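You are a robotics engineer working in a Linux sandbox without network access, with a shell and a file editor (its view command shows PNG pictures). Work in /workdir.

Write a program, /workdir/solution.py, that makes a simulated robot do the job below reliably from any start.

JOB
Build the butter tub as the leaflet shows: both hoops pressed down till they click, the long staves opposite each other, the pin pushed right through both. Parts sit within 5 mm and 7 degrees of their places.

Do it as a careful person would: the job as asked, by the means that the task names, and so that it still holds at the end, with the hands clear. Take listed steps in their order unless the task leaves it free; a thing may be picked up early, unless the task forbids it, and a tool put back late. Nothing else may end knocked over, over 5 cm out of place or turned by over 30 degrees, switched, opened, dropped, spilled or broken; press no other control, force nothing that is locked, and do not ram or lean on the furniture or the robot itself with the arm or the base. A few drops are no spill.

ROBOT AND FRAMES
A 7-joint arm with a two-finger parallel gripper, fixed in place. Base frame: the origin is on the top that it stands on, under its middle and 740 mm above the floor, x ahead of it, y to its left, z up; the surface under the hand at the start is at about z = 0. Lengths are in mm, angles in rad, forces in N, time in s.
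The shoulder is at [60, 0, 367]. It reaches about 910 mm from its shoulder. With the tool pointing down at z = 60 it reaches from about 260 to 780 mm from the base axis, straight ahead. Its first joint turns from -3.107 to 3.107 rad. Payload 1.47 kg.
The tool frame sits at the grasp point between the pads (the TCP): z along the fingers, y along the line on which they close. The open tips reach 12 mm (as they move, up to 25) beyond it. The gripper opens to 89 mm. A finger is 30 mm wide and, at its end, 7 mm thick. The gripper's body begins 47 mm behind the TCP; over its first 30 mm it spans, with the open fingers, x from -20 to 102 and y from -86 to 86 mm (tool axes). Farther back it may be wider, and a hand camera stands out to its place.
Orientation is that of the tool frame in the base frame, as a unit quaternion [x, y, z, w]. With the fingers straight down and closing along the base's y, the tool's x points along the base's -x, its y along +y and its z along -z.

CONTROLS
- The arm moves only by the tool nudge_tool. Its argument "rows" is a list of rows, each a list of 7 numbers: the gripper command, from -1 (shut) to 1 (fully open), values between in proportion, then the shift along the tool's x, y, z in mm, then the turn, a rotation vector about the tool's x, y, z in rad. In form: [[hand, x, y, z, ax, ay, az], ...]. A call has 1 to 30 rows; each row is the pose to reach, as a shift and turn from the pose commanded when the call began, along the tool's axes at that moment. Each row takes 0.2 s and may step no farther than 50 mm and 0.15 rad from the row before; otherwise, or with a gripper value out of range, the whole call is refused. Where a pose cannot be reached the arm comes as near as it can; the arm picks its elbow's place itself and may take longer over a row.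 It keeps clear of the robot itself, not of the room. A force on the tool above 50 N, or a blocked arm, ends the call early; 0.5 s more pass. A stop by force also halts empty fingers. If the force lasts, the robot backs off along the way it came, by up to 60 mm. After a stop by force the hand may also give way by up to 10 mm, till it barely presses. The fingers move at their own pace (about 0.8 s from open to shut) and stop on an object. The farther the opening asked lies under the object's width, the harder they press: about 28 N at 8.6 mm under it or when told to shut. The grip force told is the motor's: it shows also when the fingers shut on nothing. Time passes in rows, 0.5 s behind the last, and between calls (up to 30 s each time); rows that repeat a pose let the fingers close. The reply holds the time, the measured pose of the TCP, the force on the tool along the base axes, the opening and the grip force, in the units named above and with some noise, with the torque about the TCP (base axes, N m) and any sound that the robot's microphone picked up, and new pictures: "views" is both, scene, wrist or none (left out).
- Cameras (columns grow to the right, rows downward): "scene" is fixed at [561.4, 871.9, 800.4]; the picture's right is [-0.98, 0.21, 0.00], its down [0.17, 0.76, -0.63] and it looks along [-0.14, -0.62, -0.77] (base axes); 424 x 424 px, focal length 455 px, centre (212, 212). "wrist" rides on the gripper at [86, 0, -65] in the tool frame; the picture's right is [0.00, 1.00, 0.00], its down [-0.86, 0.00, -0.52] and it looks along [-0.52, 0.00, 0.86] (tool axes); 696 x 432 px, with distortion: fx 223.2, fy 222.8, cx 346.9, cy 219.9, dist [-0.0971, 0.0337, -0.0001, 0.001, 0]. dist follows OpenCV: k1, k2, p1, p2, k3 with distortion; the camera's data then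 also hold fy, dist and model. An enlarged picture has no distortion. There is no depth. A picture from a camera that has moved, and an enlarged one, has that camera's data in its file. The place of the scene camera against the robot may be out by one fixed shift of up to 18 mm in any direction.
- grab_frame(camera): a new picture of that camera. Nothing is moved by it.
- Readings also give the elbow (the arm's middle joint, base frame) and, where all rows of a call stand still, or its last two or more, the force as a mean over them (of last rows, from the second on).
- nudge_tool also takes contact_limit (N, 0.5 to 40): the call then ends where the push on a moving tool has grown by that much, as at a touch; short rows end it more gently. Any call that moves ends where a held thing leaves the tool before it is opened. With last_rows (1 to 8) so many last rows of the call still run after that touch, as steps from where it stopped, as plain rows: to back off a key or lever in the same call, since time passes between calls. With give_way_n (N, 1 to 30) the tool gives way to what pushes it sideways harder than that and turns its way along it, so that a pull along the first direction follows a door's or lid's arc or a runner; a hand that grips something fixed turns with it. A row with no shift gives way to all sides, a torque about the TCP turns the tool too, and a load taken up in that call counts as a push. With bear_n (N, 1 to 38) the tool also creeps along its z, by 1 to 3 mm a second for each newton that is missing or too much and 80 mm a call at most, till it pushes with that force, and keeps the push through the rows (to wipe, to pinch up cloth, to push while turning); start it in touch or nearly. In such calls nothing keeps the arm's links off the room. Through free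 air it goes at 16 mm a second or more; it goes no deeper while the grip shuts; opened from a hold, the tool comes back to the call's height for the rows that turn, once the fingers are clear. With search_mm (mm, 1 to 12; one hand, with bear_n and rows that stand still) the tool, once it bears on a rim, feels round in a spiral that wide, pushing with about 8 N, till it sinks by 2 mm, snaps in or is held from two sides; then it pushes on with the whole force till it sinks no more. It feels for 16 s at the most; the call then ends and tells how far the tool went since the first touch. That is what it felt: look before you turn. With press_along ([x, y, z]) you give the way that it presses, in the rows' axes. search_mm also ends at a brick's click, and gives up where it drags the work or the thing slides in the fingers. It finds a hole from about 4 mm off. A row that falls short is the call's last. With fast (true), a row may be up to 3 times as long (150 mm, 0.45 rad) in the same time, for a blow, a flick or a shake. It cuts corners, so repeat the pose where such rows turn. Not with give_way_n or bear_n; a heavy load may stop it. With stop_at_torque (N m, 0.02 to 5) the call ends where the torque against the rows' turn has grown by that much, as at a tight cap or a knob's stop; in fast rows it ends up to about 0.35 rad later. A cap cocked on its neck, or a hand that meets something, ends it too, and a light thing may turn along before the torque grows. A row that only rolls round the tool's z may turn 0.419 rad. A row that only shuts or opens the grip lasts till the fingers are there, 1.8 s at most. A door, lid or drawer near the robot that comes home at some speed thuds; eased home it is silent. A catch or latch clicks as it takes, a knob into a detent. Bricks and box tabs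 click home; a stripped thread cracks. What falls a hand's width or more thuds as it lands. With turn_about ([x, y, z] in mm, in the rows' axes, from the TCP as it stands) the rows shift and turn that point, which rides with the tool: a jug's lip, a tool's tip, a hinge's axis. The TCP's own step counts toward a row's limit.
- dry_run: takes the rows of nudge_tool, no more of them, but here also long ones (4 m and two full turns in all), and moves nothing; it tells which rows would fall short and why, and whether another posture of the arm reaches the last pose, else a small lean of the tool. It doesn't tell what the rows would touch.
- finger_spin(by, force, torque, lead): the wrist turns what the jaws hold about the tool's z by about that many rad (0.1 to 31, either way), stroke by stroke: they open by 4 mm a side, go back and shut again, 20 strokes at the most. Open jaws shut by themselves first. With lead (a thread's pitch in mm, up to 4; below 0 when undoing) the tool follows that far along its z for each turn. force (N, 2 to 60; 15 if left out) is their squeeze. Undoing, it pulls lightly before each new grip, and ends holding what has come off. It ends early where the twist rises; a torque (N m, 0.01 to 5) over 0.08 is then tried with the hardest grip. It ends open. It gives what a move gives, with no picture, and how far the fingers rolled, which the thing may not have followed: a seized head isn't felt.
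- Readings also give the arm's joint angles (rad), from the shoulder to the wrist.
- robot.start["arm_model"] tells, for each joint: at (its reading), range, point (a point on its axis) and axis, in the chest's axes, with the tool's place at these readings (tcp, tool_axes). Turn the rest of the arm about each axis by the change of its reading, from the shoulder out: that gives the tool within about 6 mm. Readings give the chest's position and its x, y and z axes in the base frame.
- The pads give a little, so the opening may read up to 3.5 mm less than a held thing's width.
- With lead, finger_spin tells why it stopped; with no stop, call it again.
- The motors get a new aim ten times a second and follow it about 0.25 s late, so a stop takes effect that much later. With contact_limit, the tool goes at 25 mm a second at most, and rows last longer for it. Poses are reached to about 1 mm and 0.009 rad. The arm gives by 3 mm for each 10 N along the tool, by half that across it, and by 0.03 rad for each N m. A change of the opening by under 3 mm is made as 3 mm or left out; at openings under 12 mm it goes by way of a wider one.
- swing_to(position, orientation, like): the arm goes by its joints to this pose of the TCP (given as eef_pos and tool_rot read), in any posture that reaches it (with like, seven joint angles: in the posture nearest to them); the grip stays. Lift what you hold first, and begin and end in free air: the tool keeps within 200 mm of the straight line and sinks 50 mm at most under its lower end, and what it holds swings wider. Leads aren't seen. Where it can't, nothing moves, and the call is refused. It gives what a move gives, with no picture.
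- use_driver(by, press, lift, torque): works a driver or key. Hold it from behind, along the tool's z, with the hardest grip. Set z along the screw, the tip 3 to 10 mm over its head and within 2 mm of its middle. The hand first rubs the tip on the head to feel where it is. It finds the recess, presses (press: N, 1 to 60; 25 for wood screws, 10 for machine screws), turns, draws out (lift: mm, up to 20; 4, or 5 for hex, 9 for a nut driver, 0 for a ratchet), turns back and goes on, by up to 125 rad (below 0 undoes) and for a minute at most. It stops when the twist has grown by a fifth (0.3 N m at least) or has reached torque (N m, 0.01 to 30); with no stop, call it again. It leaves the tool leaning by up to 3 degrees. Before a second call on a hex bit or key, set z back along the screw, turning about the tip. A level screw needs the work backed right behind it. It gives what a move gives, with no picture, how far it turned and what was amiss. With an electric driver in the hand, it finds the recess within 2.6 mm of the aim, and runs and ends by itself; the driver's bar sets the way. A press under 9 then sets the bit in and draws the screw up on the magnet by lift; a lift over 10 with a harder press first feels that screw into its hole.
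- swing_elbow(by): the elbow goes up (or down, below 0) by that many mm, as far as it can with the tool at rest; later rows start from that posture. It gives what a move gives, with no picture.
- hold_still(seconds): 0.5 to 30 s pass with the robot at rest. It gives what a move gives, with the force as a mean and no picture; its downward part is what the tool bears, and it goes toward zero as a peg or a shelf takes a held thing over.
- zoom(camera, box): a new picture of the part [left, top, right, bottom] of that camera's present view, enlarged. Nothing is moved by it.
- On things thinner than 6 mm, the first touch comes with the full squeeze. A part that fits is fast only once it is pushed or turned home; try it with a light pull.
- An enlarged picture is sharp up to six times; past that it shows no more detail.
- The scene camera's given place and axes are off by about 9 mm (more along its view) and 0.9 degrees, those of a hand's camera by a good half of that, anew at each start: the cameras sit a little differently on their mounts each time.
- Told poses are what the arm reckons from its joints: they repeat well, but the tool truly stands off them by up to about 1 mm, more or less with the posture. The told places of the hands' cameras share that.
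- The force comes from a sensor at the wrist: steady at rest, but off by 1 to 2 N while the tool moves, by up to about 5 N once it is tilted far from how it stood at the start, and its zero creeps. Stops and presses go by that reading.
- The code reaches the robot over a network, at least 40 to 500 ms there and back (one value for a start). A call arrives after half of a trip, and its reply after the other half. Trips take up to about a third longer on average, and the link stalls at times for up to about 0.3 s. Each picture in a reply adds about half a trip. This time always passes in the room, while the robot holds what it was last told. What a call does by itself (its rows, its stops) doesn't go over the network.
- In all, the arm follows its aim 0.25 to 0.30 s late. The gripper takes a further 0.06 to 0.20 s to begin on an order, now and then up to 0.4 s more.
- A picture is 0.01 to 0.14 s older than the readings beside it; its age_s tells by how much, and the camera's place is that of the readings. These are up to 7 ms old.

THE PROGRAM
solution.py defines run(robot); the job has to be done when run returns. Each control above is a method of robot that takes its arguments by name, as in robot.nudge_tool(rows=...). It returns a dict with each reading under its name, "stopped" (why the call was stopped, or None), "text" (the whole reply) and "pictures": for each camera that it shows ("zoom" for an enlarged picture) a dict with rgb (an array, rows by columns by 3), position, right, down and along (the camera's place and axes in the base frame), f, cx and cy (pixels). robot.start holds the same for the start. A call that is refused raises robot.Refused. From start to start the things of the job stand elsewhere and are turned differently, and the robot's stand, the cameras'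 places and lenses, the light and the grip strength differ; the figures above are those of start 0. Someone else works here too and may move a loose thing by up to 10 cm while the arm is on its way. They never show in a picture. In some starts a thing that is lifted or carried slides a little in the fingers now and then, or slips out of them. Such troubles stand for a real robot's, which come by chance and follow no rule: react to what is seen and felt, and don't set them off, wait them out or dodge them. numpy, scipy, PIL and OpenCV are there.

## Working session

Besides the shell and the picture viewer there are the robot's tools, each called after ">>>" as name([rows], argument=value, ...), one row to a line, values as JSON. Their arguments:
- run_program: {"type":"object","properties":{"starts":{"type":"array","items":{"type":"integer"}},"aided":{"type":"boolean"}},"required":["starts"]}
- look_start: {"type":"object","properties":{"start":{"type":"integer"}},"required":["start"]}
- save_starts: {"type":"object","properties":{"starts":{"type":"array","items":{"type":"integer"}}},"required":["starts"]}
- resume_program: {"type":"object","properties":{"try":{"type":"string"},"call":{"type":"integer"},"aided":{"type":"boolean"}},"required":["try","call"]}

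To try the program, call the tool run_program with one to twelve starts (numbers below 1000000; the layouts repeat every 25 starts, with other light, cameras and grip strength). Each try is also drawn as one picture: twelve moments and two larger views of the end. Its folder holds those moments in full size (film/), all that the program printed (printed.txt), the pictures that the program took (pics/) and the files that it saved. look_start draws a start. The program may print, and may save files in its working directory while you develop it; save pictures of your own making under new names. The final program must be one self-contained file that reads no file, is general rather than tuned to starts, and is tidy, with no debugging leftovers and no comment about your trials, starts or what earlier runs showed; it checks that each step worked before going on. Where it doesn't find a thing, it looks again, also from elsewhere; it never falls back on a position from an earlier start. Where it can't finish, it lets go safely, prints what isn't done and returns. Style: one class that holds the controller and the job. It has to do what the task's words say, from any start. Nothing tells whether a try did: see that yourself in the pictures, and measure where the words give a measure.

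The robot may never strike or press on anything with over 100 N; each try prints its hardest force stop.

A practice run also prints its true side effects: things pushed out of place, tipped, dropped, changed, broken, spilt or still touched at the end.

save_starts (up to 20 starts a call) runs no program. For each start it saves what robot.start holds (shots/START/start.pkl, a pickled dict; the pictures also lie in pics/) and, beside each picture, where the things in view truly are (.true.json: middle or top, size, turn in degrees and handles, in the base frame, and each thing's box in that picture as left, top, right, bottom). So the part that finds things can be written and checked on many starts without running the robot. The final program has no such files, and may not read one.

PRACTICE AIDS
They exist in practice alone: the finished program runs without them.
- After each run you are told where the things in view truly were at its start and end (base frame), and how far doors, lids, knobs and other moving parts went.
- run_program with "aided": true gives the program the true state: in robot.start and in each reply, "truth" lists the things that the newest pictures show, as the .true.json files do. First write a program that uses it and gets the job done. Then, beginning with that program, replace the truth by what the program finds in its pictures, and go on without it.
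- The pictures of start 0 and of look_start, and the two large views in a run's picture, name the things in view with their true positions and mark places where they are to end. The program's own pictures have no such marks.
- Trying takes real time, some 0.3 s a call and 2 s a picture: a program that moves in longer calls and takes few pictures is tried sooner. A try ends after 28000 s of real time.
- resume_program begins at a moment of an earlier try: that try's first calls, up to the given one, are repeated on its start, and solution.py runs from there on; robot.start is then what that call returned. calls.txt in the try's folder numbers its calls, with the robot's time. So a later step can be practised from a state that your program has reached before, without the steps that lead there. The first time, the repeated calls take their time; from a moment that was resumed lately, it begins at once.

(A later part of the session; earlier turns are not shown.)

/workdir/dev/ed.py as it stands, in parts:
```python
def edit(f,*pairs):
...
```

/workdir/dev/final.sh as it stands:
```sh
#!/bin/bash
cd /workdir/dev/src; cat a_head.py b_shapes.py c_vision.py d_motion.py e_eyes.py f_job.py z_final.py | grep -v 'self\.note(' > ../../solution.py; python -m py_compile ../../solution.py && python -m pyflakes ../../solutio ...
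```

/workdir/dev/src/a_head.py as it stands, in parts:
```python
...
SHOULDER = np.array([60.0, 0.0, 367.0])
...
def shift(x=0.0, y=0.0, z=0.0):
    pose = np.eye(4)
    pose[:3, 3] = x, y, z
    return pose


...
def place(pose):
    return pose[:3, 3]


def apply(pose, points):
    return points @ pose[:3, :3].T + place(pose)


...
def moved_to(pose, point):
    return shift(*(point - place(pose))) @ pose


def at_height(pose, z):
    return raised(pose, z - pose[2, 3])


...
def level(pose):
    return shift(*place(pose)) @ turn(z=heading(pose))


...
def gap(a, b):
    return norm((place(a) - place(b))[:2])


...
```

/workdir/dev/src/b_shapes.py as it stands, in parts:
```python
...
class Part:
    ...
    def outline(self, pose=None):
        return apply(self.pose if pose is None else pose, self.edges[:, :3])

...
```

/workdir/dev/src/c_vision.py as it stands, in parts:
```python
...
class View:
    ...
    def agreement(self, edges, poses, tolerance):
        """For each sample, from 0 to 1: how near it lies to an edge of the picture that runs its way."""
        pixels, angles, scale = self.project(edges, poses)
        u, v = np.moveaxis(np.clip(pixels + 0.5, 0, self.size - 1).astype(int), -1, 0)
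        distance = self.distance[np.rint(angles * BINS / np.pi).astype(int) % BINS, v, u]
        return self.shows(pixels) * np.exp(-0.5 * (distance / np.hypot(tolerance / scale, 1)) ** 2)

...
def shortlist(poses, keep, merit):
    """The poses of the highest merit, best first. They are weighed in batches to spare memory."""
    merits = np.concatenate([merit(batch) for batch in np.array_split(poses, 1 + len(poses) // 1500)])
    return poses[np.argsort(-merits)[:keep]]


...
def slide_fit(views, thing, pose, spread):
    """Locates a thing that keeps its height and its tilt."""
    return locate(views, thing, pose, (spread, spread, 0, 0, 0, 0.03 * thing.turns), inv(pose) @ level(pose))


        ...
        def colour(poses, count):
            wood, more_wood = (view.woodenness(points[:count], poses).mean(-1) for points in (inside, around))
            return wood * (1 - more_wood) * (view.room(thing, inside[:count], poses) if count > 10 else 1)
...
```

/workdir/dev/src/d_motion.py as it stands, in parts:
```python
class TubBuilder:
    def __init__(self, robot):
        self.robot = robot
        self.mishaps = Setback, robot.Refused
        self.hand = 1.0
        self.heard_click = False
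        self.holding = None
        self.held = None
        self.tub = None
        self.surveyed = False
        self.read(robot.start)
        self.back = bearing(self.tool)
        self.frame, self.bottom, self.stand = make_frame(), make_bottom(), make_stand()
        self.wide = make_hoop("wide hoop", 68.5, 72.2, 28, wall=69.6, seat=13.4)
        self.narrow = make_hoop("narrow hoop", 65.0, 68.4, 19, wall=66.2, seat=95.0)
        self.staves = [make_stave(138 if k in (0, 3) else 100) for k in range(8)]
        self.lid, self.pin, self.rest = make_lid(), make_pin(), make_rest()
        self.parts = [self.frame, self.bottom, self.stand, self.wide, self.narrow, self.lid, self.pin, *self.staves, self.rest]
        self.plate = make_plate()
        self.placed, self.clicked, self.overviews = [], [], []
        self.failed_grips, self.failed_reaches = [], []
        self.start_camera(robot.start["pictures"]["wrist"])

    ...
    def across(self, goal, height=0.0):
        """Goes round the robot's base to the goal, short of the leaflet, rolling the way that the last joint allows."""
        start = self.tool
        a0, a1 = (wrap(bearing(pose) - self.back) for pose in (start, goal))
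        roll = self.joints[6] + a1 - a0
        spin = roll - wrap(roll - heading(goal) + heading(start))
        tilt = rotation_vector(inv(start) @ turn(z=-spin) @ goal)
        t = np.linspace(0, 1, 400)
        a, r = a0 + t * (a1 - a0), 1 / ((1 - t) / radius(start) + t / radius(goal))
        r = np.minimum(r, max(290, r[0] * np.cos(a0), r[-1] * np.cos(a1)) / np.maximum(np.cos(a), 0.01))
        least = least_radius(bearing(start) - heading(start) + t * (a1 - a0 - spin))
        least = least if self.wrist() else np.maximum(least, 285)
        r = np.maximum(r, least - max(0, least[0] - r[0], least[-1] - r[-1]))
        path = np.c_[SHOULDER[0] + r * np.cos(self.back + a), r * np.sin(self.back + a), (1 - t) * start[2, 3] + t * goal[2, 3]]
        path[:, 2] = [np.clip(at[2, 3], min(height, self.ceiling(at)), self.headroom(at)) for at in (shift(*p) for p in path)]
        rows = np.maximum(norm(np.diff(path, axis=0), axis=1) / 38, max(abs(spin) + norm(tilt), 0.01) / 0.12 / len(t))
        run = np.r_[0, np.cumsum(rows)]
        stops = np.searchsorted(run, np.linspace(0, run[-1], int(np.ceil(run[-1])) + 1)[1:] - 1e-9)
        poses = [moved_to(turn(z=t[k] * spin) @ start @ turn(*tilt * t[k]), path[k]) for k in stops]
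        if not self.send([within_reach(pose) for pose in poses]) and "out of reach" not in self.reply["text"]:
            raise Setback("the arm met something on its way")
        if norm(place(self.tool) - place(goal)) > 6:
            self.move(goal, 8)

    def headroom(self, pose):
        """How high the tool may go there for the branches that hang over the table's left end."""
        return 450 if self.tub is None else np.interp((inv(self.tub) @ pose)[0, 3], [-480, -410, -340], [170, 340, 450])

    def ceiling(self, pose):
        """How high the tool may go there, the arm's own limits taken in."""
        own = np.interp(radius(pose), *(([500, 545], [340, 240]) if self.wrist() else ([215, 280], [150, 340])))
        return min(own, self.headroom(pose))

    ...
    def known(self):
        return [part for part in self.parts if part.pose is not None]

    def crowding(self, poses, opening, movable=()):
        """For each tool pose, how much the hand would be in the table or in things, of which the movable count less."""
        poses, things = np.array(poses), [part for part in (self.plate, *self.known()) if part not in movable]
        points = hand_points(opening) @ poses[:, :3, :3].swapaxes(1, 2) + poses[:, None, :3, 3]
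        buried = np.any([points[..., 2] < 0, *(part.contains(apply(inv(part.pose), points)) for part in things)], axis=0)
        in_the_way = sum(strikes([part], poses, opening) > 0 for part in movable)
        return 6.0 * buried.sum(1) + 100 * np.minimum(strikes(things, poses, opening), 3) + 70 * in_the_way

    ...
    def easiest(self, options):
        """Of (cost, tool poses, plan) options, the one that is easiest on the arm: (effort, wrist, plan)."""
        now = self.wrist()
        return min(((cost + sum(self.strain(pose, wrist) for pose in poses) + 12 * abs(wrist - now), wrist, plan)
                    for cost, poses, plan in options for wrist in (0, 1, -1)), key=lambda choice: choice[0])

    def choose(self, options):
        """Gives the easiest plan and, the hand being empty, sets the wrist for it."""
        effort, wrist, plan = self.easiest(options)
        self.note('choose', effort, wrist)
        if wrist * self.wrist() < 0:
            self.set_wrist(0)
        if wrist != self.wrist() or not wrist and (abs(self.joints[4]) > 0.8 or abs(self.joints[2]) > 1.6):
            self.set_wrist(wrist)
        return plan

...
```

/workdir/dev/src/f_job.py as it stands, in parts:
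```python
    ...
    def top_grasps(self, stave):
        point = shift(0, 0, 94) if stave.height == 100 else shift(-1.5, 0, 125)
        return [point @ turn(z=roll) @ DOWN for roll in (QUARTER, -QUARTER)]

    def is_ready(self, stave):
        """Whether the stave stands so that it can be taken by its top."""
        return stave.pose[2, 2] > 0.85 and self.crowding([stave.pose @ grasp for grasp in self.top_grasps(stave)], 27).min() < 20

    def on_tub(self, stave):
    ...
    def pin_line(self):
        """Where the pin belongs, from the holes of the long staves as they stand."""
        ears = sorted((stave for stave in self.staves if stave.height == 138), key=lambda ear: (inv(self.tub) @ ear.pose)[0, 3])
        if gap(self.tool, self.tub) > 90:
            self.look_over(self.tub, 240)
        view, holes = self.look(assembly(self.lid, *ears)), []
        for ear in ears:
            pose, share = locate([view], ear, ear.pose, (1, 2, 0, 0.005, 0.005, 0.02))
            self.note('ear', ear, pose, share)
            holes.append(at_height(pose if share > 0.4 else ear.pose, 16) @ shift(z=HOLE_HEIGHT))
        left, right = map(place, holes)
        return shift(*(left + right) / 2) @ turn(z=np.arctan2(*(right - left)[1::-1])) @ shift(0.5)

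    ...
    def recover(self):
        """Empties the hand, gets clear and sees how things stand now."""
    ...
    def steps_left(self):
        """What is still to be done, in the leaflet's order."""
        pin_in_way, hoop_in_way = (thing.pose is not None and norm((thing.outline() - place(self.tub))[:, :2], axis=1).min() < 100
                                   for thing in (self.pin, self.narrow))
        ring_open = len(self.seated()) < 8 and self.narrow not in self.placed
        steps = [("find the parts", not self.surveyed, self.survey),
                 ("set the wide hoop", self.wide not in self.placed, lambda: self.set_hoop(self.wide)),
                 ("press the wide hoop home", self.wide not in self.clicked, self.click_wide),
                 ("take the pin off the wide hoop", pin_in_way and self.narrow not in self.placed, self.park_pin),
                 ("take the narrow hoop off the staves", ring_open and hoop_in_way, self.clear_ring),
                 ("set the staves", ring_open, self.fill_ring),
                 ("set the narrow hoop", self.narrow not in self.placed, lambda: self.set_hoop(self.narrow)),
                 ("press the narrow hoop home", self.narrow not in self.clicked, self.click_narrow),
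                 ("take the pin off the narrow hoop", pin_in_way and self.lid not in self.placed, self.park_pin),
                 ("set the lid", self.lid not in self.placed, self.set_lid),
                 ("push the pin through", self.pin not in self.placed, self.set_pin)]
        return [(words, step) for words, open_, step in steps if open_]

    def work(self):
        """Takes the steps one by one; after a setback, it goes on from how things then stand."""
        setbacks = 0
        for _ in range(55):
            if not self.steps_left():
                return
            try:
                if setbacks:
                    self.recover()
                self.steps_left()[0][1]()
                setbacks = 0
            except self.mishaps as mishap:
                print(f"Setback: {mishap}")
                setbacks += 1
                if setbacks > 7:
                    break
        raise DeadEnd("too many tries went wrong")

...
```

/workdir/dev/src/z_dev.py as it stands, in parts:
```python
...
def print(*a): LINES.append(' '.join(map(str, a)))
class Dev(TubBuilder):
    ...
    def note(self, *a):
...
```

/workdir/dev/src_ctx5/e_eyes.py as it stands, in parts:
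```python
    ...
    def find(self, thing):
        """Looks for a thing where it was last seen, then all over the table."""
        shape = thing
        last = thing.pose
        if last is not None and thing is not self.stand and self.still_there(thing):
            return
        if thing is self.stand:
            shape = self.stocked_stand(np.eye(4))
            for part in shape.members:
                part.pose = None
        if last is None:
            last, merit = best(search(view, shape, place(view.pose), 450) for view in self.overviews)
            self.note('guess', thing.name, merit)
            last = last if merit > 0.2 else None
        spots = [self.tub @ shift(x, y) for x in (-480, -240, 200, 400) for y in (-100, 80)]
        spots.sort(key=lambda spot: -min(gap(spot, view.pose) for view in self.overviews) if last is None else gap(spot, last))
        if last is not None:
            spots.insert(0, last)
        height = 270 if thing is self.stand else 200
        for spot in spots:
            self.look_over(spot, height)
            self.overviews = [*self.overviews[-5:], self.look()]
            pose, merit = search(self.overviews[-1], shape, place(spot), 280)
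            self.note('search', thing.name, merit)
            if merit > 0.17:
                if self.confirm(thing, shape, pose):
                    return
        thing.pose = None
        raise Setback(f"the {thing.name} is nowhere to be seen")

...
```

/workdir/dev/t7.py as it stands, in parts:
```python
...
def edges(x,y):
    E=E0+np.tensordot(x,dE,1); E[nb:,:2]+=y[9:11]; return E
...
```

```bash
cd /workdir; cat dev/src/e_eyes.py; sed -n 212,226p dev/src/c_vision.py; cat dev/src/z_final.py; cat dev/ed.py
```

```text
    # ------------------------------------------------------------ seeing

    def start_camera(self, picture):
        self.lens = picture
        told = np.eye(4)
        told[:3] = np.c_[picture["right"], picture["down"], picture["along"], picture["position"]]
        self.camera = inv(self.tool) @ told
        self.mount = inv(moved_to(told, place(self.tool))) @ told

    def look(self, thing=None, margin=15.0):
        """A picture from the hand: all that it sees, or the thing with a margin round it."""
        size = np.array(self.lens["rgb"].shape[1::-1])
        box = np.r_[0, 0, size]
        if thing:
            points = apply(inv(self.tool @ self.camera) @ thing.pose, thing.edges[:, :3])
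            depth = np.maximum(points[:, 2:], 20)
            square = np.minimum(((points[:, :2] / depth) ** 2).sum(1, keepdims=True), 3)
            bent = points[:, :2] * (1 + self.lens["dist"][0] * square + self.lens["dist"][1] * square ** 2)
            low, high = ((bent + m) * self.lens["f"] / depth + (self.lens["cx"], self.lens["cy"]) for m in (-margin, margin))
            box = np.r_[np.clip(low.min(0), 0, size - 60), np.clip(high.max(0), 60, size)]
        reply = self.robot.zoom(camera="wrist", box=box.astype(float).tolist())
        view = View(reply["pictures"]["zoom"], self.tool, self.mount)
        view.obstacles = [(make_hand(self.opening), self.tool)]
        view.obstacles += [(part, part.pose) for part in (self.plate, *self.known())]
        self.note('look', view, reply, thing)
        return view

    def survey(self):
        """Finds the frame with the tub's bottom, checks the camera on it, and takes left and right from the stand."""
        self.frame.pose = self.bottom.pose = np.eye(4)
        base = assembly(self.frame, self.bottom)
        self.frame.pose = self.bottom.pose = self.tub = None
        self.move(at_height(self.tool, 320))
        for swing in (0, -0.9, 0.9, -1.7, 1.7):
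            self.across(polar(self.back + swing, 350, 320))
            self.overviews = [self.look()]
            base.pose, merit = search(self.overviews[0], base, place(self.tool), 450)
            self.note('frame merit', merit)
            if merit > 0.2:
                break
        else:
            raise DeadEnd("the tub's bottom is nowhere to be seen")
        self.back, r = bearing(base.pose), max(radius(base.pose), 300)
        self.set_wrist(0)
        views = []
        for swing, z, roll in ((-0.7, 320, 0), (-0.2, 250, -1.9), (0, 190, -0.8), (0, 190, 0.8), (0.2, 250, 1.9), (0.7, 320, 0)):
            self.travel(polar(self.back + swing, r + 80 * abs(swing), z, roll), z)
            views.append(self.look(base, 20))
            if z > 300:
                self.overviews.append(self.look())
        correction, pose = calibrate(views, base)
        self.note('mount', place(correction), rotation_vector(correction) * 1000)
        self.mount, self.camera = self.mount @ correction, self.camera @ correction
        for view in views + self.overviews:
            view.pose = view.pose @ correction
        self.frame.pose = pose
        self.bottom.pose, _ = refine(views, self.bottom, pose, (1, 1, 0, 0, 0, 0))
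        self.stand.pose = np.eye(4)
        for stave, slot in zip(self.staves, SLOTS):
            stave.pose = slot @ shift(1, 0, 8)
        stocked = self.stocked_stand()
        for swing in (0, 0.7, -0.7, 1.3, -1.3, None):
            guess, merit = best(search(view, stocked, place(view.pose), 450) for view in self.overviews[-3:])
            self.note('guess stand', merit)
            if merit > 0.22 or swing is None:
                break
            self.travel(polar(self.back + swing, 330, 320, -QUARTER), 320)
            self.overviews.append(self.look())
        if guess is None:
            raise DeadEnd("the stave stand is nowhere to be seen")
        self.take_sides(guess)
        self.find_stand(guess)
        self.take_sides(self.stand.pose)
        self.surveyed = True
        for thing in (self.lid, self.pin, self.rest, self.narrow, self.wide):
            self.find(thing)

    def take_sides(self, stand):
        """Turns the tub's frame so that the stand is on its left."""
        self.tub = min((self.bottom.pose @ turn(z=k * QUARTER) for k in range(4)), key=lambda tub: (inv(tub) @ stand)[0, 3])
        self.back = heading(self.tub) + QUARTER

    def stocked_stand(self):
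        """The stand, taken as one thing with the staves that are in its slots."""
        return assembly(self.stand, *(stave for stave in self.staves if stave.pose is not None
                                      and norm((inv(self.stand.pose) @ stave.pose)[:3, 3] / (150, 75, 15), np.inf) < 1))

    def find_stand(self, guess):
        stocked = self.stocked_stand()
        stocked.pose, stocked.last_seen = None, guess
        self.find(stocked)
        stocked.put(stocked.pose)

    def look_over(self, spot, height):
        """Takes the empty hand to where it sees the spot well."""
        poses = [polar(bearing(spot), r, height, roll) for r in range(260, 660, 20) for roll in (-QUARTER, QUARTER)]
        pose = self.choose([(0.15 * gap(pose, spot) + abs(wrap(heading(pose) - heading(self.tool)))
                             + 3 * self.by_leaflet(hand_corners(pose)), [pose], pose) for pose in poses])
        self.travel(at_height(pose, min(height, self.ceiling(pose))))

    def find(self, thing):
        """Looks for a thing where it was last seen, then all over the table."""
        if thing.pose is not None:
            if self.still_there(thing):
                return
            thing.lose()
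        last = thing.last_seen
        if last is None:
            for view in self.overviews:
                view.obstacles[2:] = [(part, part.pose) for part in self.known()]
            last, merit = best(search(view, thing, place(view.pose), 450) for view in self.overviews)
            self.note('guess', thing.name, merit)
            last = last if merit > 0.15 else None
        spots = [self.tub @ shift(x, y) for x in (-520, -260, 0, 220, 440) for y in (-150, 90)]
        spots.sort(key=lambda spot: -min(gap(spot, view.pose) for view in self.overviews) if last is None else gap(spot, last))
        find_at = self.find_resting if thing.last_seen is None or thing.members else self.find_fallen
        for spot in spots if last is None else [last, *spots]:
            thing.pose = find_at(thing, spot)
            if thing.pose is not None:
                return
        raise DeadEnd(f"the {thing.name} is nowhere to be seen")

    def still_there(self, thing):
        if gap(self.tool, thing.pose) > 90:
            self.look_over(thing.pose, 200 + thing.pose[2, 3] / 2)
        pose, share = slide_fit([self.look(thing)], thing, thing.pose, 3)
        self.note('still', thing, pose, share)
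        if share > 0.55:
            thing.pose = pose
        return share > 0.55

    def look_around(self, thing, margin, height):
        """Three pictures of the thing. The hand rolls between them, which takes its camera to different sides."""
        options = []
        for r in range(240, 680, 20):
            for roll in np.arange(12) * np.pi / 6:
                poses = [polar(bearing(thing.pose), r, height, roll + more) for more in (-1, 0, 1)]
                poses.sort(key=lambda pose: abs(wrap(heading(pose) - heading(self.tool))))
                off = gap(poses[0], thing.pose)
                cost = max(0.1 * off, 0.6 * off - 30) + abs(wrap(heading(poses[0]) - heading(self.tool)))
                options.append((cost + 3 * max(self.by_leaflet(hand_corners(pose)) for pose in poses), poses, poses))
        views = []
        for pose in self.choose(options):
            self.travel(at_height(pose, min(height, self.ceiling(pose))))
            views.append(self.look(thing, margin))
        return views

    def find_resting(self, thing, spot):
        """The pose of a thing that stands as it was laid out, weighed against what it could be mistaken for."""
        height = 270 if thing.members else 200
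        self.look_over(spot, height)
        self.overviews = [*self.overviews[-8:], self.look()]
        pose, merit = search(self.overviews[-1], thing, place(spot), 280)
        self.note('search', thing.name, merit)
        if merit < 0.17:
            return None
        twin = copy(thing)
        twin.pose = pose
        views = self.look_around(twin, 25, height)
        eye, rivals = place(views[0].pose), [pose @ turn(z=np.pi)] * bool(thing.members)
        for rest in thing.rests:
            point = eye + (place(pose) - eye) * (rest[2, 3] - eye[2]) / (pose[2, 3] - eye[2])
            rivals.append(moved_to(level(pose) @ rest, point))
        fits = [slide_fit(views, thing, rival, 4) for rival in rivals]
        pose, share = best(fits)
        self.note('confirm', thing.name, [round(float(f[1]), 2) for f in fits])
        if thing is self.wide or thing is self.narrow:
            if slide_fit(views, self.narrow if thing is self.wide else self.wide, pose, 4)[1] > share:
                return None
        return pose if share * views[0].room(thing, thing.edges[:, :3], pose) > 0.5 else None

    def find_fallen(self, thing, spot):
        """The pose of a thing that may lie any way, and on other things."""
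        pose, share = hunt(self.look_around(make_patch(at_height(spot, 20), 140), 10, 270), thing, place(spot), 250)
        self.note('hunt', thing.name, share)
        if share < 0.33:
            return None
        middle = pose @ shift(*(thing.low + thing.high) / 2)
        views = self.look_around(make_patch(middle, 0.6 * (thing.high - thing.low).max()), 5, 200 + middle[2, 3] / 2)
        pose, share = hunt(views, thing, place(middle), 100, [pose])
        self.note('closer', thing.name, share)
        if share < 0.45:
            return None
        if thing is self.pin:
            pose = level(pose) @ turn(y=-np.arcsin(pose[2, 0]))
        for rest in thing.rests:
            if norm(pose[2, :3] - rest[2, :3]) < 0.035 and abs(pose[2, 3] - rest[2, 3]) < 2.5:
                pose, _ = slide_fit(views, thing, at_height(level(pose), 0) @ shift(z=rest[2, 3]) @ moved_to(rest, np.zeros(3)), 1.5)
        self.note('fallen', thing, pose, share)
        return pose

    def review(self, group):
        """Sees how the staves of a group stand after a mishap; tells whether the group is there at all."""
        views = self.look_around(group, 20, 250)
        if slide_fit(views, group, group.pose, 2)[1] < 0.3:
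            return False
        for stave in group.members[1:]:
            pose, share = locate(views, stave, stave.pose, (2, 2, 1.5, 0.12, 0.12, 0.06))
            self.note('review', stave, pose, share)
            if share > 0.42:
                stave.pose = pose
            else:
                stave.lose()
        return True

    def track(self, thing):
        """Looks again at a thing that the hand is nearing."""
        view, spread, stocked = self.look(thing), 5, self.stocked_stand()
        if thing in stocked.members:
            pose, share = slide_fit([view], stocked, stocked.pose, 4)
            self.note('stand share', share)
            stocked.put(pose if share > 0.45 else stocked.pose)
            view.obstacles[2:], spread = [(part, part.pose) for part in self.known()], 1.5
        pose, share = slide_fit([view], thing, thing.pose, spread)
        self.note('track', thing, pose, share)
        if share < 0.35:
            raise Setback(f"the {thing.name} is no longer where it was")
        thing.pose = pose

    def see_hold(self):
        """Sees how the held thing lies between the pads; tells whether it could be made out."""
        thing, pivot = self.holding, inv(self.held)
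        view = self.look(thing, 25)
        steady = refine([view], thing, thing.pose, (0.5, 0.5, 0.5, 0.005, 0.008, 0.005), pivot)
        fits = [locate([view], thing, thing.pose, (thing.play, 0.5, 8, 0.01, 0.1, 0.01), pivot)]
        if steady[1] < 0.45:
            middle = apply(self.held, (thing.low + thing.high) / 2)
            for pitch in (0, 0.2, -0.2):
                sagged = self.tool @ shift(*middle + 12 * UP) @ turn(y=pitch) @ shift(*-middle) @ self.held
                fits.append(locate([view], thing, sagged, (5, 1, 5, 0.03, 0.08, 0.1), pivot))
        if max(steady[1], best(fits)[1]) < 0.45:
            fits.append(locate([view], thing, thing.pose, (8, 2, 8, 0.15, 0.3, 0.05), pivot))
        shifted = best(fits)
        slid = shifted[1] > steady[1] + (0.12 if thing is self.pin else 0.06)
        pose, share = shifted if slid else steady
        self.note('hold', thing, pose, share, steady[1], shifted[1])
        if share > 0.4 and (slid or thing is not self.pin):
            thing.pose, self.held = pose, inv(self.tool) @ pose
        self.slid |= slid
        return share > 0.4

    def check_hold(self):
        if not self.see_hold():
            raise Setback(f"the {self.holding.name} does not lie in the hand as it should")

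    def sight_tub(self):
        """How far the tub is off its known place as the arm now stands: the arm's errors vary with its posture."""
        tub = assembly(self.bottom, self.frame, *self.placed, *self.seated().values())
        pose, share = refine([self.look(tub, 5)], tub, tub.pose, (1, 1, 0, 0, 0, 0))
        self.note('tub', (inv(self.tub) @ pose)[:2, 3], share)
        return pose @ inv(tub.pose) if share > 0.4 else np.eye(4)

    def inspect(self, thing, spread=(2, 2, 1, 0.01, 0.01, 0.02)):
        """Checks that a thing just let go is where it was put."""
        pose, share = locate([self.look(thing)], thing, thing.pose, spread)
        self.note('inspect', thing, pose, share)
        if share < 0.45 or norm(place(pose) - place(thing.pose)) > 6:
            raise Setback(f"the {thing.name} did not stay where it was put")
        thing.pose = pose

    def seated(self):
        """The staves that stand in their places in the tub, by the place's number."""
        staves = {}
        for k, (length, seat) in enumerate(SEATS if self.surveyed else ()):
            ends = np.array([0 * UP, length * UP])
            for stave in self.known():
                if stave in self.staves and stave.height == length and stave is not self.holding:
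                    if (abs(apply(inv(self.tub @ seat) @ stave.pose, ends) - ends) < (3, 4.5, 4)).all() and (self.tub @ seat)[:3, 0] @ stave.pose[:3, 0] > 0.9:
                        staves[k] = stave
        return staves

    def free_spot(self, thing):
        """Bare table within easy reach, its x square to the arm, with room beside it for a hand that leans."""
        others = np.vstack([np.vstack([part.outline(), place(part.pose)]) for part in (self.plate, *self.known()) if part is not thing])
        low, tall = cKDTree(others[:, :2]), cKDTree(others[others[:, 2] > 45, :2])
        length, width = (95, 20) if thing is self.pin else (60, 45) if thing in self.staves else (60, 60)
        ground = rectangle(length, width, 0, 15)[:, :3]
        lane = stroke((-100, 0, 0), (300, 0, 0), 30)[:, :3]

        def cost(spot):
            x, y = (inv(self.tub) @ spot)[:2, 3]
            crowding = 2 * max(0, 30 - low.query(apply(spot, ground)[:, :2])[0].min())
            crowding += max(0, 100 - tall.query(apply(spot, lane)[:, :2])[0].min()) + max(0, min(y - 50, 340 - x))
            crowding += 20 * sum(gap(old, spot) < 110 for old in self.failed_grips)
            return 3 * crowding + max(0, 350 - radius(spot), radius(spot) - 470) + 0.03 * np.hypot(x - 250, y)
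        spots = [self.tub @ shift(x, y) for x in range(-460, 481, 20) for y in range(-260, 181, 20)]
        spot = min((shift(*place(spot)) @ turn(z=bearing(spot) - QUARTER) for spot in spots), key=cost)
        self.note('spot', (inv(self.tub) @ spot)[:2, 3], cost(spot), radius(spot))
        return spot

    for rest in thing.rests:
        edges, inside, around = thing.looks(rest)

        def colour(poses, count):
            wood, more_wood = (view.woodenness(points[:count], poses).mean(-1) for points in (inside, around))
            return wood * (1 - more_wood) * (view.room(thing, inside[:count], poses) if count > 10 else 1)
        poses = view.guesses(edges, rest[None], near, reach)
        for count, keep in ((10, 6000), (60, 100)):
            poses = shortlist(poses, keep, lambda batch: colour(batch, count) * view.agreement(edges[:count], batch, 3).sum(1))
        if len(poses):
            pivot = inv(rest) @ level(rest)
            poses = climb([(view, edges[:90])], poses, spread, pivot, 3)
            poses = shortlist(poses, 100, lambda batch: colour(batch, 99) * view.agreement(edges, batch, 1).sum(1))
            distinct = refine_distinct([view], thing, poses, spread, pivot, 5)
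            fits += [(pose, share * colour(pose, 300)) for pose, share in distinct]


def run(robot):
    TubBuilder(robot).build()
def edit(f,*pairs):
    f='/workdir/dev/src/'+f; s=open(f).read()
    for p in pairs:
        if len(p)==2:
            a,b=p; assert s.count(a)==1,(s.count(a),a); s=s.replace(a,b)
        else:
            a,e,b=p; i=s.index(a); j=s.index(e,i) if e else len(s); s=s[:i]+b+s[j:]
    open(f,'w').write(s)
```

```bash
cd /workdir/dev; cat > /tmp/e1.py <<'EOF'
import sys; sys.path.insert(0,'/workdir/dev')
from ed import edit
edit('d_motion.py',
 ("""        effort, wrist, plan = self.easiest(options)
        self.note('choose', effort, wrist)
""","""        _, wrist, plan = self.easiest(options)
"""),
 ("""        self.parts = [self.frame, self.bottom, self.stand, self.wide, self.narrow, self.lid, self.pin, *self.staves, self.rest]
""","""        self.parts = [self.frame, self.bottom, self.stand, self.wide, self.narrow, self.lid, self.pin,
                      *self.staves, self.rest]
"""),
 ("""        path = np.c_[SHOULDER[0] + r * np.cos(self.back + a), r * np.sin(self.back + a), (1 - t) * start[2, 3] + t * goal[2, 3]]
        path[:, 2] = [np.clip(at[2, 3], min(height, self.ceiling(at)), self.headroom(at)) for at in (shift(*p) for p in path)]
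""","""        z = (1 - t) * start[2, 3] + t * goal[2, 3]
        path = np.c_[SHOULDER[0] + r * np.cos(self.back + a), r * np.sin(self.back + a), z]
        spots = [shift(*point) for point in path]
        path[:, 2] = [np.clip(spot[2, 3], min(height, self.ceiling(spot)), self.headroom(spot)) for spot in spots]
"""),
)
edit('e_eyes.py',
 ("""        for swing, z, roll in ((-0.7, 320, 0), (-0.2, 250, -1.9), (0, 190, -0.8), (0, 190, 0.8), (0.2, 250, 1.9), (0.7, 320, 0)):
""","""        for swing, z, roll in ((-0.7, 320, 0), (-0.2, 250, -1.9), (0, 190, -0.8),
                               (0, 190, 0.8), (0.2, 250, 1.9), (0.7, 320, 0)):
"""),
 ("""        spots.sort(key=lambda spot: -min(gap(spot, view.pose) for view in self.overviews) if last is None else gap(spot, last))
""","""        if last is None:
            spots.sort(key=lambda spot: -min(gap(spot, view.pose) for view in self.overviews))
        else:
            spots = [last, *sorted(spots, key=lambda spot: gap(spot, last))]
"""),
 ("        for spot in spots if last is None else [last, *spots]:\n","        for spot in spots:\n"),
 ("""                pose, _ = slide_fit(views, thing, at_height(level(pose), 0) @ shift(z=rest[2, 3]) @ moved_to(rest, np.zeros(3)), 1.5)
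""","""                resting = at_height(level(pose), rest[2, 3]) @ moved_to(rest, np.zeros(3))
                pose, _ = slide_fit(views, thing, resting, 1.5)
"""),
 ("""                    if (abs(apply(inv(self.tub @ seat) @ stave.pose, ends) - ends) < (3, 4.5, 4)).all() and (self.tub @ seat)[:3, 0] @ stave.pose[:3, 0] > 0.9:
""","""                    off = inv(self.tub @ seat) @ stave.pose
                    if (abs(apply(off, ends) - ends) < (3, 4.5, 4)).all() and off[0, 0] > 0.9:
"""),
 ("""        others = np.vstack([np.vstack([part.outline(), place(part.pose)]) for part in (self.plate, *self.known()) if part is not thing])
""","""        parts = [part for part in (self.plate, *self.known()) if part is not thing]
        others = np.vstack([np.vstack([part.outline(), place(part.pose)]) for part in parts])
"""),
)
edit('f_job.py',
 ("""        return stave.pose[2, 2] > 0.85 and self.crowding([stave.pose @ grasp for grasp in self.top_grasps(stave)], 27).min() < 20
""","""        grips = [stave.pose @ grasp for grasp in self.top_grasps(stave)]
        return stave.pose[2, 2] > 0.85 and self.crowding(grips, 27).min() < 20
"""),
 ("""        ears = sorted((stave for stave in self.staves if stave.height == 138), key=lambda ear: (inv(self.tub) @ ear.pose)[0, 3])
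""","""        ears = [stave for stave in self.staves if stave.height == 138]
        ears.sort(key=lambda ear: (inv(self.tub) @ ear.pose)[0, 3])
"""),
 ("""        pin_in_way, hoop_in_way = (thing.pose is not None and norm((thing.outline() - place(self.tub))[:, :2], axis=1).min() < 100
                                   for thing in (self.pin, self.narrow))
""","""        def in_way(thing):
            return thing.pose is not None and norm((thing.outline() - place(self.tub))[:, :2], axis=1).min() < 100
        pin_in_way, hoop_in_way = in_way(self.pin), in_way(self.narrow)
"""),
 ("""        setbacks = 0
        for _ in range(55):
            if not self.steps_left():
                return
            try:
                if setbacks:
                    self.recover()
                self.steps_left()[0][1]()
                setbacks = 0
            except self.mishaps as mishap:
                print(f"Setback: {mishap}")
                setbacks += 1
                if setbacks > 7:
                    break
""","""        in_a_row = in_all = 0
        for _ in range(55):
            if not self.steps_left():
                return
            try:
                if in_a_row:
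                    self.recover()
                for _, step in self.steps_left()[:1]:
                    step()
                in_a_row = 0
            except self.mishaps as mishap:
                print(f"Setback: {mishap}")
                in_a_row, in_all = in_a_row + 1, in_all + 1
                if in_a_row > 7 or in_all > 20:
                    break
"""),
)
EOF
python /tmp/e1.py; sed -n 220p src/c_vision.py | awk '{print length}'; awk 'length>125 {print FILENAME": "FNR": "length}' src/a_head.py src/b_shapes.py src/c_vision.py src/d_motion.py src/e_eyes.py src/f_job.py
```

```text
127
src/c_vision.py: 220: 127
src/f_job.py: 314: 133
```

```bash
cd /workdir/dev; cat > /tmp/e2.py <<'EOF'
import sys; sys.path.insert(0,'/workdir/dev')
from ed import edit
edit('c_vision.py',
 ("""            poses = shortlist(poses, keep, lambda batch: colour(batch, count) * view.agreement(edges[:count], batch, 3).sum(1))
""","""            poses = shortlist(poses, keep,
                              lambda batch: colour(batch, count) * view.agreement(edges[:count], batch, 3).sum(1))
"""))
EOF
python /tmp/e2.py; ./final.sh; grep -n "note" ../solution.py; cp ../solution.py solution_v2.py
```

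```text
1767 ../../solution.py
0
python3.13: No module named pyflakes
```

>>> run_program(starts=[700,703,706,709,712,715,718,721])

```text
start 700: the program ran to its end; ended at 1066 s after 724 calls; force stops 0; side effects: none; picture: runs/080_start700/film.png
truly, at the start (base frame, mm): long stave middle [648.0, 208.0, 77.0], turned -136.0 degrees; short stave middle [585.0, 272.0, 58.0], turned -136.0 degrees; short stave middle [535.0, 224.0, 58.0], turned -136.0 degrees; short stave middle [485.0, 175.0, 58.0], turned -136.0 degrees; long stave middle [498.0, 61.0, 77.0], turned -136.0 degrees; short stave middle [435.0, 126.0, 58.0], turned -136.0 degrees; short stave middle [598.0, 159.0, 58.0], turned -136.0 degrees; short stave middle [548.0, 110.0, 58.0], turned -136.0 degrees; tub lid middle [602.0, 479.0, 17.0], turned 97.0 degrees; locking pin middle [264.0, -239.0, 22.0], turned -115.0 degrees; wide hoop middle [180.0, -138.0, 14.0], turned -134.0 degrees; narrow hoop middle [12.0, -265.0, 10.0], turned -172.0 degrees; tub leaflet middle [598.0, -89.0, 133.0], turned -132.0 degrees; tub bottom middle [318.0, 7.0, 15.0], turned -135.0 degrees; stave stand middle [541.0, 167.0, 11.0], turned -136.0 degrees; pin rest middle [266.0, -236.0, 12.0], turned -115.0 degrees
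truly, at the end (base frame, mm): long stave middle [361.0, 49.0, 85.0], turned 135.0 degrees; short stave middle [276.0, 49.0, 66.0], turned -134.0 degrees; long stave middle [276.0, -35.0, 85.0], turned -45.0 degrees; short stave middle [260.0, 7.0, 66.0], turned -90.0 degrees; short stave middle [360.0, -35.0, 66.0], turned 45.0 degrees; short stave middle [319.0, -52.0, 66.0], turned 0.0 degrees; tub lid middle [318.0, 7.0, 127.0], turned 45.0 degrees; locking pin middle [319.0, 8.0, 131.0], turned -135.0 degrees; wide hoop middle [318.0, 7.0, 26.0], turned -105.0 degrees; narrow hoop middle [318.0, 7.0, 104.0], turned -142.0 degrees; tub bottom middle [318.0, 7.0, 15.0], turned -135.0 degrees; pin rest middle [266.0, -236.0, 12.0], turned -115.0 degrees; tub leaflet middle [598.0, -89.0, 133.0], turned -132.0 degrees
The tub is built.

start 703: the program ran to its end; ended at 1122 s after 654 calls; force stops 0; side effects: none; picture: runs/080_start703/film.png
truly, at the start (base frame, mm): long stave middle [559.0, 129.0, 77.0], turned -138.0 degrees; short stave middle [499.0, 195.0, 58.0], turned -138.0 degrees; short stave middle [447.0, 149.0, 58.0], turned -138.0 degrees; short stave middle [395.0, 102.0, 58.0], turned -138.0 degrees; long stave middle [403.0, -12.0, 77.0], turned -138.0 degrees; short stave middle [342.0, 55.0, 58.0], turned -138.0 degrees; short stave middle [507.0, 82.0, 58.0], turned -138.0 degrees; short stave middle [455.0, 35.0, 58.0], turned -138.0 degrees; tub lid middle [740.0, 252.0, 17.0], turned -28.0 degrees; locking pin middle [166.0, -378.0, 22.0], turned -135.0 degrees; wide hoop middle [135.0, -228.0, 14.0], turned -148.0 degrees; narrow hoop middle [-54.0, -325.0, 10.0], turned -125.0 degrees; tub bottom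 middle [283.0, -99.0, 15.0], turned -135.0 degrees; pin rest middle [168.0, -376.0, 12.0], turned -135.0 degrees; tub leaflet middle [553.0, -191.0, 133.0], turned -144.0 degrees; juniper billet middle [241.0, -594.0, 28.0], turned -137.0 degrees
truly, at the end (base frame, mm): long stave middle [241.0, -142.0, 85.0], turned -45.0 degrees; short stave middle [284.0, -40.0, 66.0], turned -180.0 degrees; short stave middle [241.0, -57.0, 66.0], turned -135.0 degrees; short stave middle [224.0, -99.0, 66.0], turned -90.0 degrees; long stave middle [325.0, -58.0, 85.0], turned 134.0 degrees; short stave middle [325.0, -141.0, 66.0], turned 45.0 degrees; short stave middle [284.0, -157.0, 66.0], turned 0.0 degrees; tub lid middle [284.0, -99.0, 127.0], turned 45.0 degrees; locking pin middle [282.0, -101.0, 131.0], turned -135.0 degrees; wide hoop middle [283.0, -99.0, 26.0], turned -118.0 degrees; narrow hoop middle [283.0, -99.0, 104.0], turned -95.0 degrees; tub bottom middle [283.0, -99.0, 15.0], turned -135.0 degrees; pin rest middle [167.0, -375.0, 12.0], turned -135.0 degrees; tub leaflet middle [553.0, -191.0, 133.0], turned -144.0 degrees; stave stand middle [450.0, 92.0, 11.0], turned -138.0 degrees
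The tub is built.

start 706: the program ran to its end; ended at 987 s after 685 calls; force stops 0; side effects: none; picture: runs/080_start706/film.png
truly, at the start (base frame, mm): long stave middle [567.0, 302.0, 77.0], turned -131.0 degrees; short stave middle [499.0, 361.0, 58.0], turned -131.0 degrees; short stave middle [454.0, 308.0, 58.0], turned -131.0 degrees; short stave middle [408.0, 255.0, 58.0], turned -131.0 degrees; long stave middle [430.0, 143.0, 77.0], turned -131.0 degrees; short stave middle [362.0, 202.0, 58.0], turned -131.0 degrees; short stave middle [522.0, 249.0, 58.0], turned -131.0 degrees; short stave middle [476.0, 196.0, 58.0], turned -131.0 degrees; tub lid middle [719.0, 342.0, 17.0], turned 127.0 degrees; locking pin middle [292.0, -266.0, 22.0], turned -122.0 degrees; wide hoop middle [203.0, -141.0, 14.0], turned -113.0 degrees; stave stand middle [465.0, 252.0, 11.0], turned -131.0 degrees
truly, at the end (base frame, mm): long stave middle [396.0, 13.0, 85.0], turned 135.0 degrees; short stave middle [294.0, -30.0, 66.0], turned -90.0 degrees; short stave middle [312.0, 13.0, 66.0], turned -135.0 degrees; long stave middle [312.0, -71.0, 85.0], turned -46.0 degrees; short stave middle [353.0, -88.0, 66.0], turned 0.0 degrees; tub lid middle [354.0, -29.0, 127.0], turned 45.0 degrees; locking pin middle [355.0, -29.0, 131.0], turned -134.0 degrees; wide hoop middle [353.0, -28.0, 26.0], turned -82.0 degrees; narrow hoop middle [353.0, -28.0, 104.0], turned -129.0 degrees; tub bottom middle [353.0, -28.0, 15.0], turned -135.0 degrees; pin rest middle [295.0, -264.0, 12.0], turned -122.0 degrees; tub leaflet middle [636.0, -159.0, 133.0], turned -129.0 degrees
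The tub is built.

start 709: the program ran to its end; ended at 1039 s after 662 calls; force stops 0; side effects: none; picture: runs/080_start709/film.png
truly, at the start (base frame, mm): long stave middle [436.0, 203.0, 77.0], turned -105.0 degrees; short stave middle [349.0, 226.0, 58.0], turned -105.0 degrees; short stave middle [331.0, 158.0, 58.0], turned -105.0 degrees; short stave middle [313.0, 91.0, 58.0], turned -105.0 degrees; long stave middle [381.0, 0.0, 77.0], turned -105.0 degrees; short stave middle [294.0, 23.0, 58.0], turned -105.0 degrees; short stave middle [418.0, 135.0, 58.0], turned -105.0 degrees; short stave middle [400.0, 67.0, 58.0], turned -105.0 degrees; tub lid middle [142.0, 386.0, 17.0], turned -10.0 degrees; locking pin middle [485.0, -459.0, 7.0], turned 112.0 degrees; wide hoop middle [200.0, -365.0, 14.0], turned -102.0 degrees; narrow hoop middle [217.0, -562.0, 10.0], turned -87.0 degrees; tub leaflet middle [579.0, -100.0, 133.0], turned -90.0 degrees; stave stand middle [365.0, 113.0, 11.0], turned -105.0 degrees; tub bottom middle [270.0, -170.0, 15.0], turned -90.0 degrees
truly, at the end (base frame, mm): long stave middle [271.0, -229.0, 85.0], turned 0.0 degrees; short stave middle [210.0, -170.0, 66.0], turned -90.0 degrees; short stave middle [312.0, -212.0, 66.0], turned 45.0 degrees; long stave middle [270.0, -111.0, 85.0], turned -180.0 degrees; short stave middle [228.0, -212.0, 66.0], turned -46.0 degrees; tub lid middle [271.0, -171.0, 127.0], turned -90.0 degrees; locking pin middle [269.0, -171.0, 131.0], turned -90.0 degrees; wide hoop middle [270.0, -170.0, 26.0], turned -73.0 degrees; narrow hoop middle [270.0, -170.0, 104.0], turned -57.0 degrees; tub bottom middle [270.0, -170.0, 15.0], turned -90.0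 degrees; pin rest middle [390.0, -390.0, 12.0], turned -90.0 degrees; tub leaflet middle [579.0, -100.0, 133.0], turned -90.0 degrees
The tub is built.

start 712: the program ran to its end; ended at 1038 s after 672 calls; force stops 0; side effects: none; picture: runs/080_start712/film.png
truly, at the start (base frame, mm): long stave middle [485.0, 234.0, 77.0], turned -119.0 degrees; short stave middle [407.0, 278.0, 58.0], turned -119.0 degrees; short stave middle [373.0, 217.0, 58.0], turned -119.0 degrees; short stave middle [339.0, 155.0, 58.0], turned -119.0 degrees; long stave middle [383.0, 51.0, 77.0], turned -119.0 degrees; short stave middle [305.0, 94.0, 58.0], turned -119.0 degrees; short stave middle [451.0, 173.0, 58.0], turned -119.0 degrees; short stave middle [417.0, 112.0, 58.0], turned -119.0 degrees; tub lid middle [674.0, 119.0, 17.0], turned 154.0 degrees; locking pin middle [201.0, -348.0, 22.0], turned -130.0 degrees; wide hoop middle [129.0, -233.0, 14.0], turned -138.0 degrees; narrow hoop middle [-57.0, -316.0, 10.0], turned -140.0 degrees; stave stand middle [395.0, 164.0, 11.0], turned -119.0 degrees; tub bottom middle [283.0, -99.0, 15.0], turned -135.0 degrees; tub leaflet middle [482.0, -297.0, 133.0], turned -133.0 degrees
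truly, at the end (base frame, mm): long stave middle [325.0, -57.0, 85.0], turned 135.0 degrees; short stave middle [283.0, -158.0, 66.0], turned 0.0 degrees; short stave middle [224.0, -99.0, 66.0], turned -90.0 degrees; long stave middle [241.0, -141.0, 85.0], turned -46.0 degrees; short stave middle [325.0, -141.0, 66.0], turned 46.0 degrees; short stave middle [241.0, -57.0, 66.0], turned -135.0 degrees; tub lid middle [283.0, -99.0, 127.0], turned 45.0 degrees; locking pin middle [283.0, -98.0, 131.0], turned -135.0 degrees; wide hoop middle [283.0, -100.0, 26.0], turned -108.0 degrees; narrow hoop middle [283.0, -100.0, 104.0], turned -111.0 degrees; tub bottom middle [283.0, -100.0, 15.0], turned -135.0 degrees; pin rest middle [204.0, -346.0, 12.0], turned -130.0 degrees; tub leaflet middle [482.0, -297.0, 133.0], turned -133.0 degrees
The tub is built.

start 715: the program ran to its end; ended at 971 s after 685 calls; force stops 0; side effects: none; picture: runs/080_start715/film.png
truly, at the start (base frame, mm): long stave middle [430.0, 599.0, 77.0], turned -111.0 degrees; short stave middle [346.0, 632.0, 58.0], turned -111.0 degrees; short stave middle [321.0, 567.0, 58.0], turned -111.0 degrees; short stave middle [295.0, 501.0, 58.0], turned -111.0 degrees; long stave middle [354.0, 404.0, 77.0], turned -111.0 degrees; short stave middle [270.0, 436.0, 58.0], turned -111.0 degrees; short stave middle [405.0, 534.0, 58.0], turned -111.0 degrees; short stave middle [379.0, 469.0, 58.0], turned -111.0 degrees; tub lid middle [255.0, 776.0, 17.0], turned -177.0 degrees; locking pin middle [381.0, -30.0, 22.0], turned -81.0 degrees; wide hoop middle [223.0, 36.0, 14.0], turned -94.0 degrees; narrow hoop middle [261.0, -150.0, 10.0], turned -91.0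 degrees; tub bottom middle [270.0, 230.0, 15.0], turned -90.0 degrees; stave stand middle [350.0, 518.0, 11.0], turned -111.0 degrees
truly, at the end (base frame, mm): long stave middle [271.0, 289.0, 85.0], turned 180.0 degrees; short stave middle [229.0, 273.0, 66.0], turned -135.0 degrees; short stave middle [229.0, 189.0, 66.0], turned -46.0 degrees; short stave middle [211.0, 231.0, 66.0], turned -90.0 degrees; long stave middle [270.0, 171.0, 85.0], turned 0.0 degrees; short stave middle [312.0, 188.0, 66.0], turned 43.0 degrees; tub lid middle [270.0, 230.0, 127.0], turned -89.0 degrees; locking pin middle [271.0, 231.0, 131.0], turned -90.0 degrees; wide hoop middle [271.0, 230.0, 26.0], turned -63.0 degrees; narrow hoop middle [271.0, 230.0, 104.0], turned -60.0 degrees; tub bottom middle [271.0, 230.0, 15.0], turned -90.0 degrees; pin rest middle [381.0, -27.0, 12.0], turned -81.0 degrees; tub leaflet middle [582.0, 279.0, 133.0], turned -89.0 degrees
The tub is built.

start 718: the program ran to its end; ended at 1180 s after 748 calls; force stops 0; side effects: none; picture: runs/080_start718/film.png
truly, at the start (base frame, mm): long stave middle [508.0, 212.0, 77.0], turned -137.0 degrees; short stave middle [447.0, 278.0, 58.0], turned -137.0 degrees; short stave middle [395.0, 231.0, 58.0], turned -137.0 degrees; short stave middle [344.0, 183.0, 58.0], turned -137.0 degrees; long stave middle [353.0, 70.0, 77.0], turned -137.0 degrees; short stave middle [292.0, 136.0, 58.0], turned -137.0 degrees; short stave middle [456.0, 164.0, 58.0], turned -137.0 degrees; short stave middle [405.0, 117.0, 58.0], turned -137.0 degrees; tub lid middle [651.0, 312.0, 17.0], turned 101.0 degrees; locking pin middle [198.0, -345.0, 22.0], turned -136.0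 degrees; wide hoop middle [151.0, -229.0, 14.0], turned -130.0 degrees; narrow hoop middle [-73.0, -280.0, 10.0], turned -115.0 degrees; tub leaflet middle [492.0, -289.0, 133.0], turned -144.0 degrees; tub bottom middle [283.0, -99.0, 15.0], turned -135.0 degrees; pin rest middle [200.0, -343.0, 12.0], turned -136.0 degrees
truly, at the end (base frame, mm): long stave middle [326.0, -56.0, 85.0], turned 136.0 degrees; short stave middle [284.0, -159.0, 66.0], turned 0.0 degrees; long stave middle [243.0, -140.0, 85.0], turned -46.0 degrees; short stave middle [284.0, -40.0, 66.0], turned -180.0 degrees; short stave middle [241.0, -56.0, 66.0], turned -136.0 degrees; short stave middle [224.0, -99.0, 66.0], turned -90.0 degrees; tub lid middle [286.0, -98.0, 127.0], turned 45.0 degrees; locking pin middle [285.0, -98.0, 131.0], turned -135.0 degrees; wide hoop middle [284.0, -99.0, 26.0], turned -99.0 degrees; narrow hoop middle [284.0, -99.0, 104.0], turned -83.0 degrees; tub bottom middle [284.0, -99.0, 15.0], turned -135.0 degrees; pin rest middle [201.0, -343.0, 12.0], turned -136.0 degrees; tub leaflet middle [492.0, -289.0, 133.0], turned -144.0 degrees
Setback: the pin caught on the way in
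The tub is built.

start 721: the program ran to its end; ended at 1344 s after 711 calls; force stops 0; side effects: none; picture: runs/080_start721/film.png
truly, at the start (base frame, mm): long stave middle [623.0, 20.0, 77.0], turned -162.0 degrees; short stave middle [595.0, 105.0, 58.0], turned -162.0 degrees; short stave middle [529.0, 84.0, 58.0], turned -162.0 degrees; short stave middle [462.0, 62.0, 58.0], turned -162.0 degrees; long stave middle [423.0, -45.0, 77.0], turned -162.0 degrees; short stave middle [396.0, 41.0, 58.0], turned -162.0 degrees; short stave middle [556.0, -2.0, 58.0], turned -162.0 degrees; short stave middle [490.0, -23.0, 58.0], turned -162.0 degrees; tub lid middle [576.0, 345.0, 17.0], turned -106.0 degrees; locking pin middle [242.0, -356.0, 22.0], turned -115.0 degrees; wide hoop middle [136.0, -209.0, 14.0], turned -150.0 degrees; narrow hoop middle [-64.0, -294.0, 10.0], turned -118.0 degrees; pin rest middle [243.0, -353.0, 12.0], turned -115.0 degrees; juniper billet middle [241.0, -594.0, 28.0], turned -137.0 degrees; tub leaflet middle [551.0, -268.0, 133.0], turned -135.0 degrees; tub bottom middle [283.0, -99.0, 15.0], turned -135.0 degrees
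truly, at the end (base frame, mm): long stave middle [326.0, -58.0, 85.0], turned 135.0 degrees; short stave middle [283.0, -157.0, 66.0], turned 0.0 degrees; short stave middle [325.0, -141.0, 66.0], turned 46.0 degrees; long stave middle [242.0, -141.0, 85.0], turned -45.0 degrees; short stave middle [242.0, -57.0, 66.0], turned -135.0 degrees; short stave middle [224.0, -100.0, 66.0], turned -90.0 degrees; short stave middle [284.0, -40.0, 66.0], turned -180.0 degrees; tub lid middle [283.0, -99.0, 127.0], turned 45.0 degrees; locking pin middle [284.0, -99.0, 131.0], turned -136.0 degrees; wide hoop middle [283.0, -99.0, 26.0], turned -121.0 degrees; narrow hoop middle [283.0, -99.0, 104.0], turned -87.0 degrees; tub bottom middle [283.0, -99.0, 15.0], turned -135.0 degrees; pin rest middle [243.0, -353.0, 12.0], turned -114.0 degrees; tub leaflet middle [551.0, -268.0, 133.0], turned -135.0 degrees; stave stand middle [509.0, 30.0, 11.0], turned -162.0 degrees
The tub is built.
```

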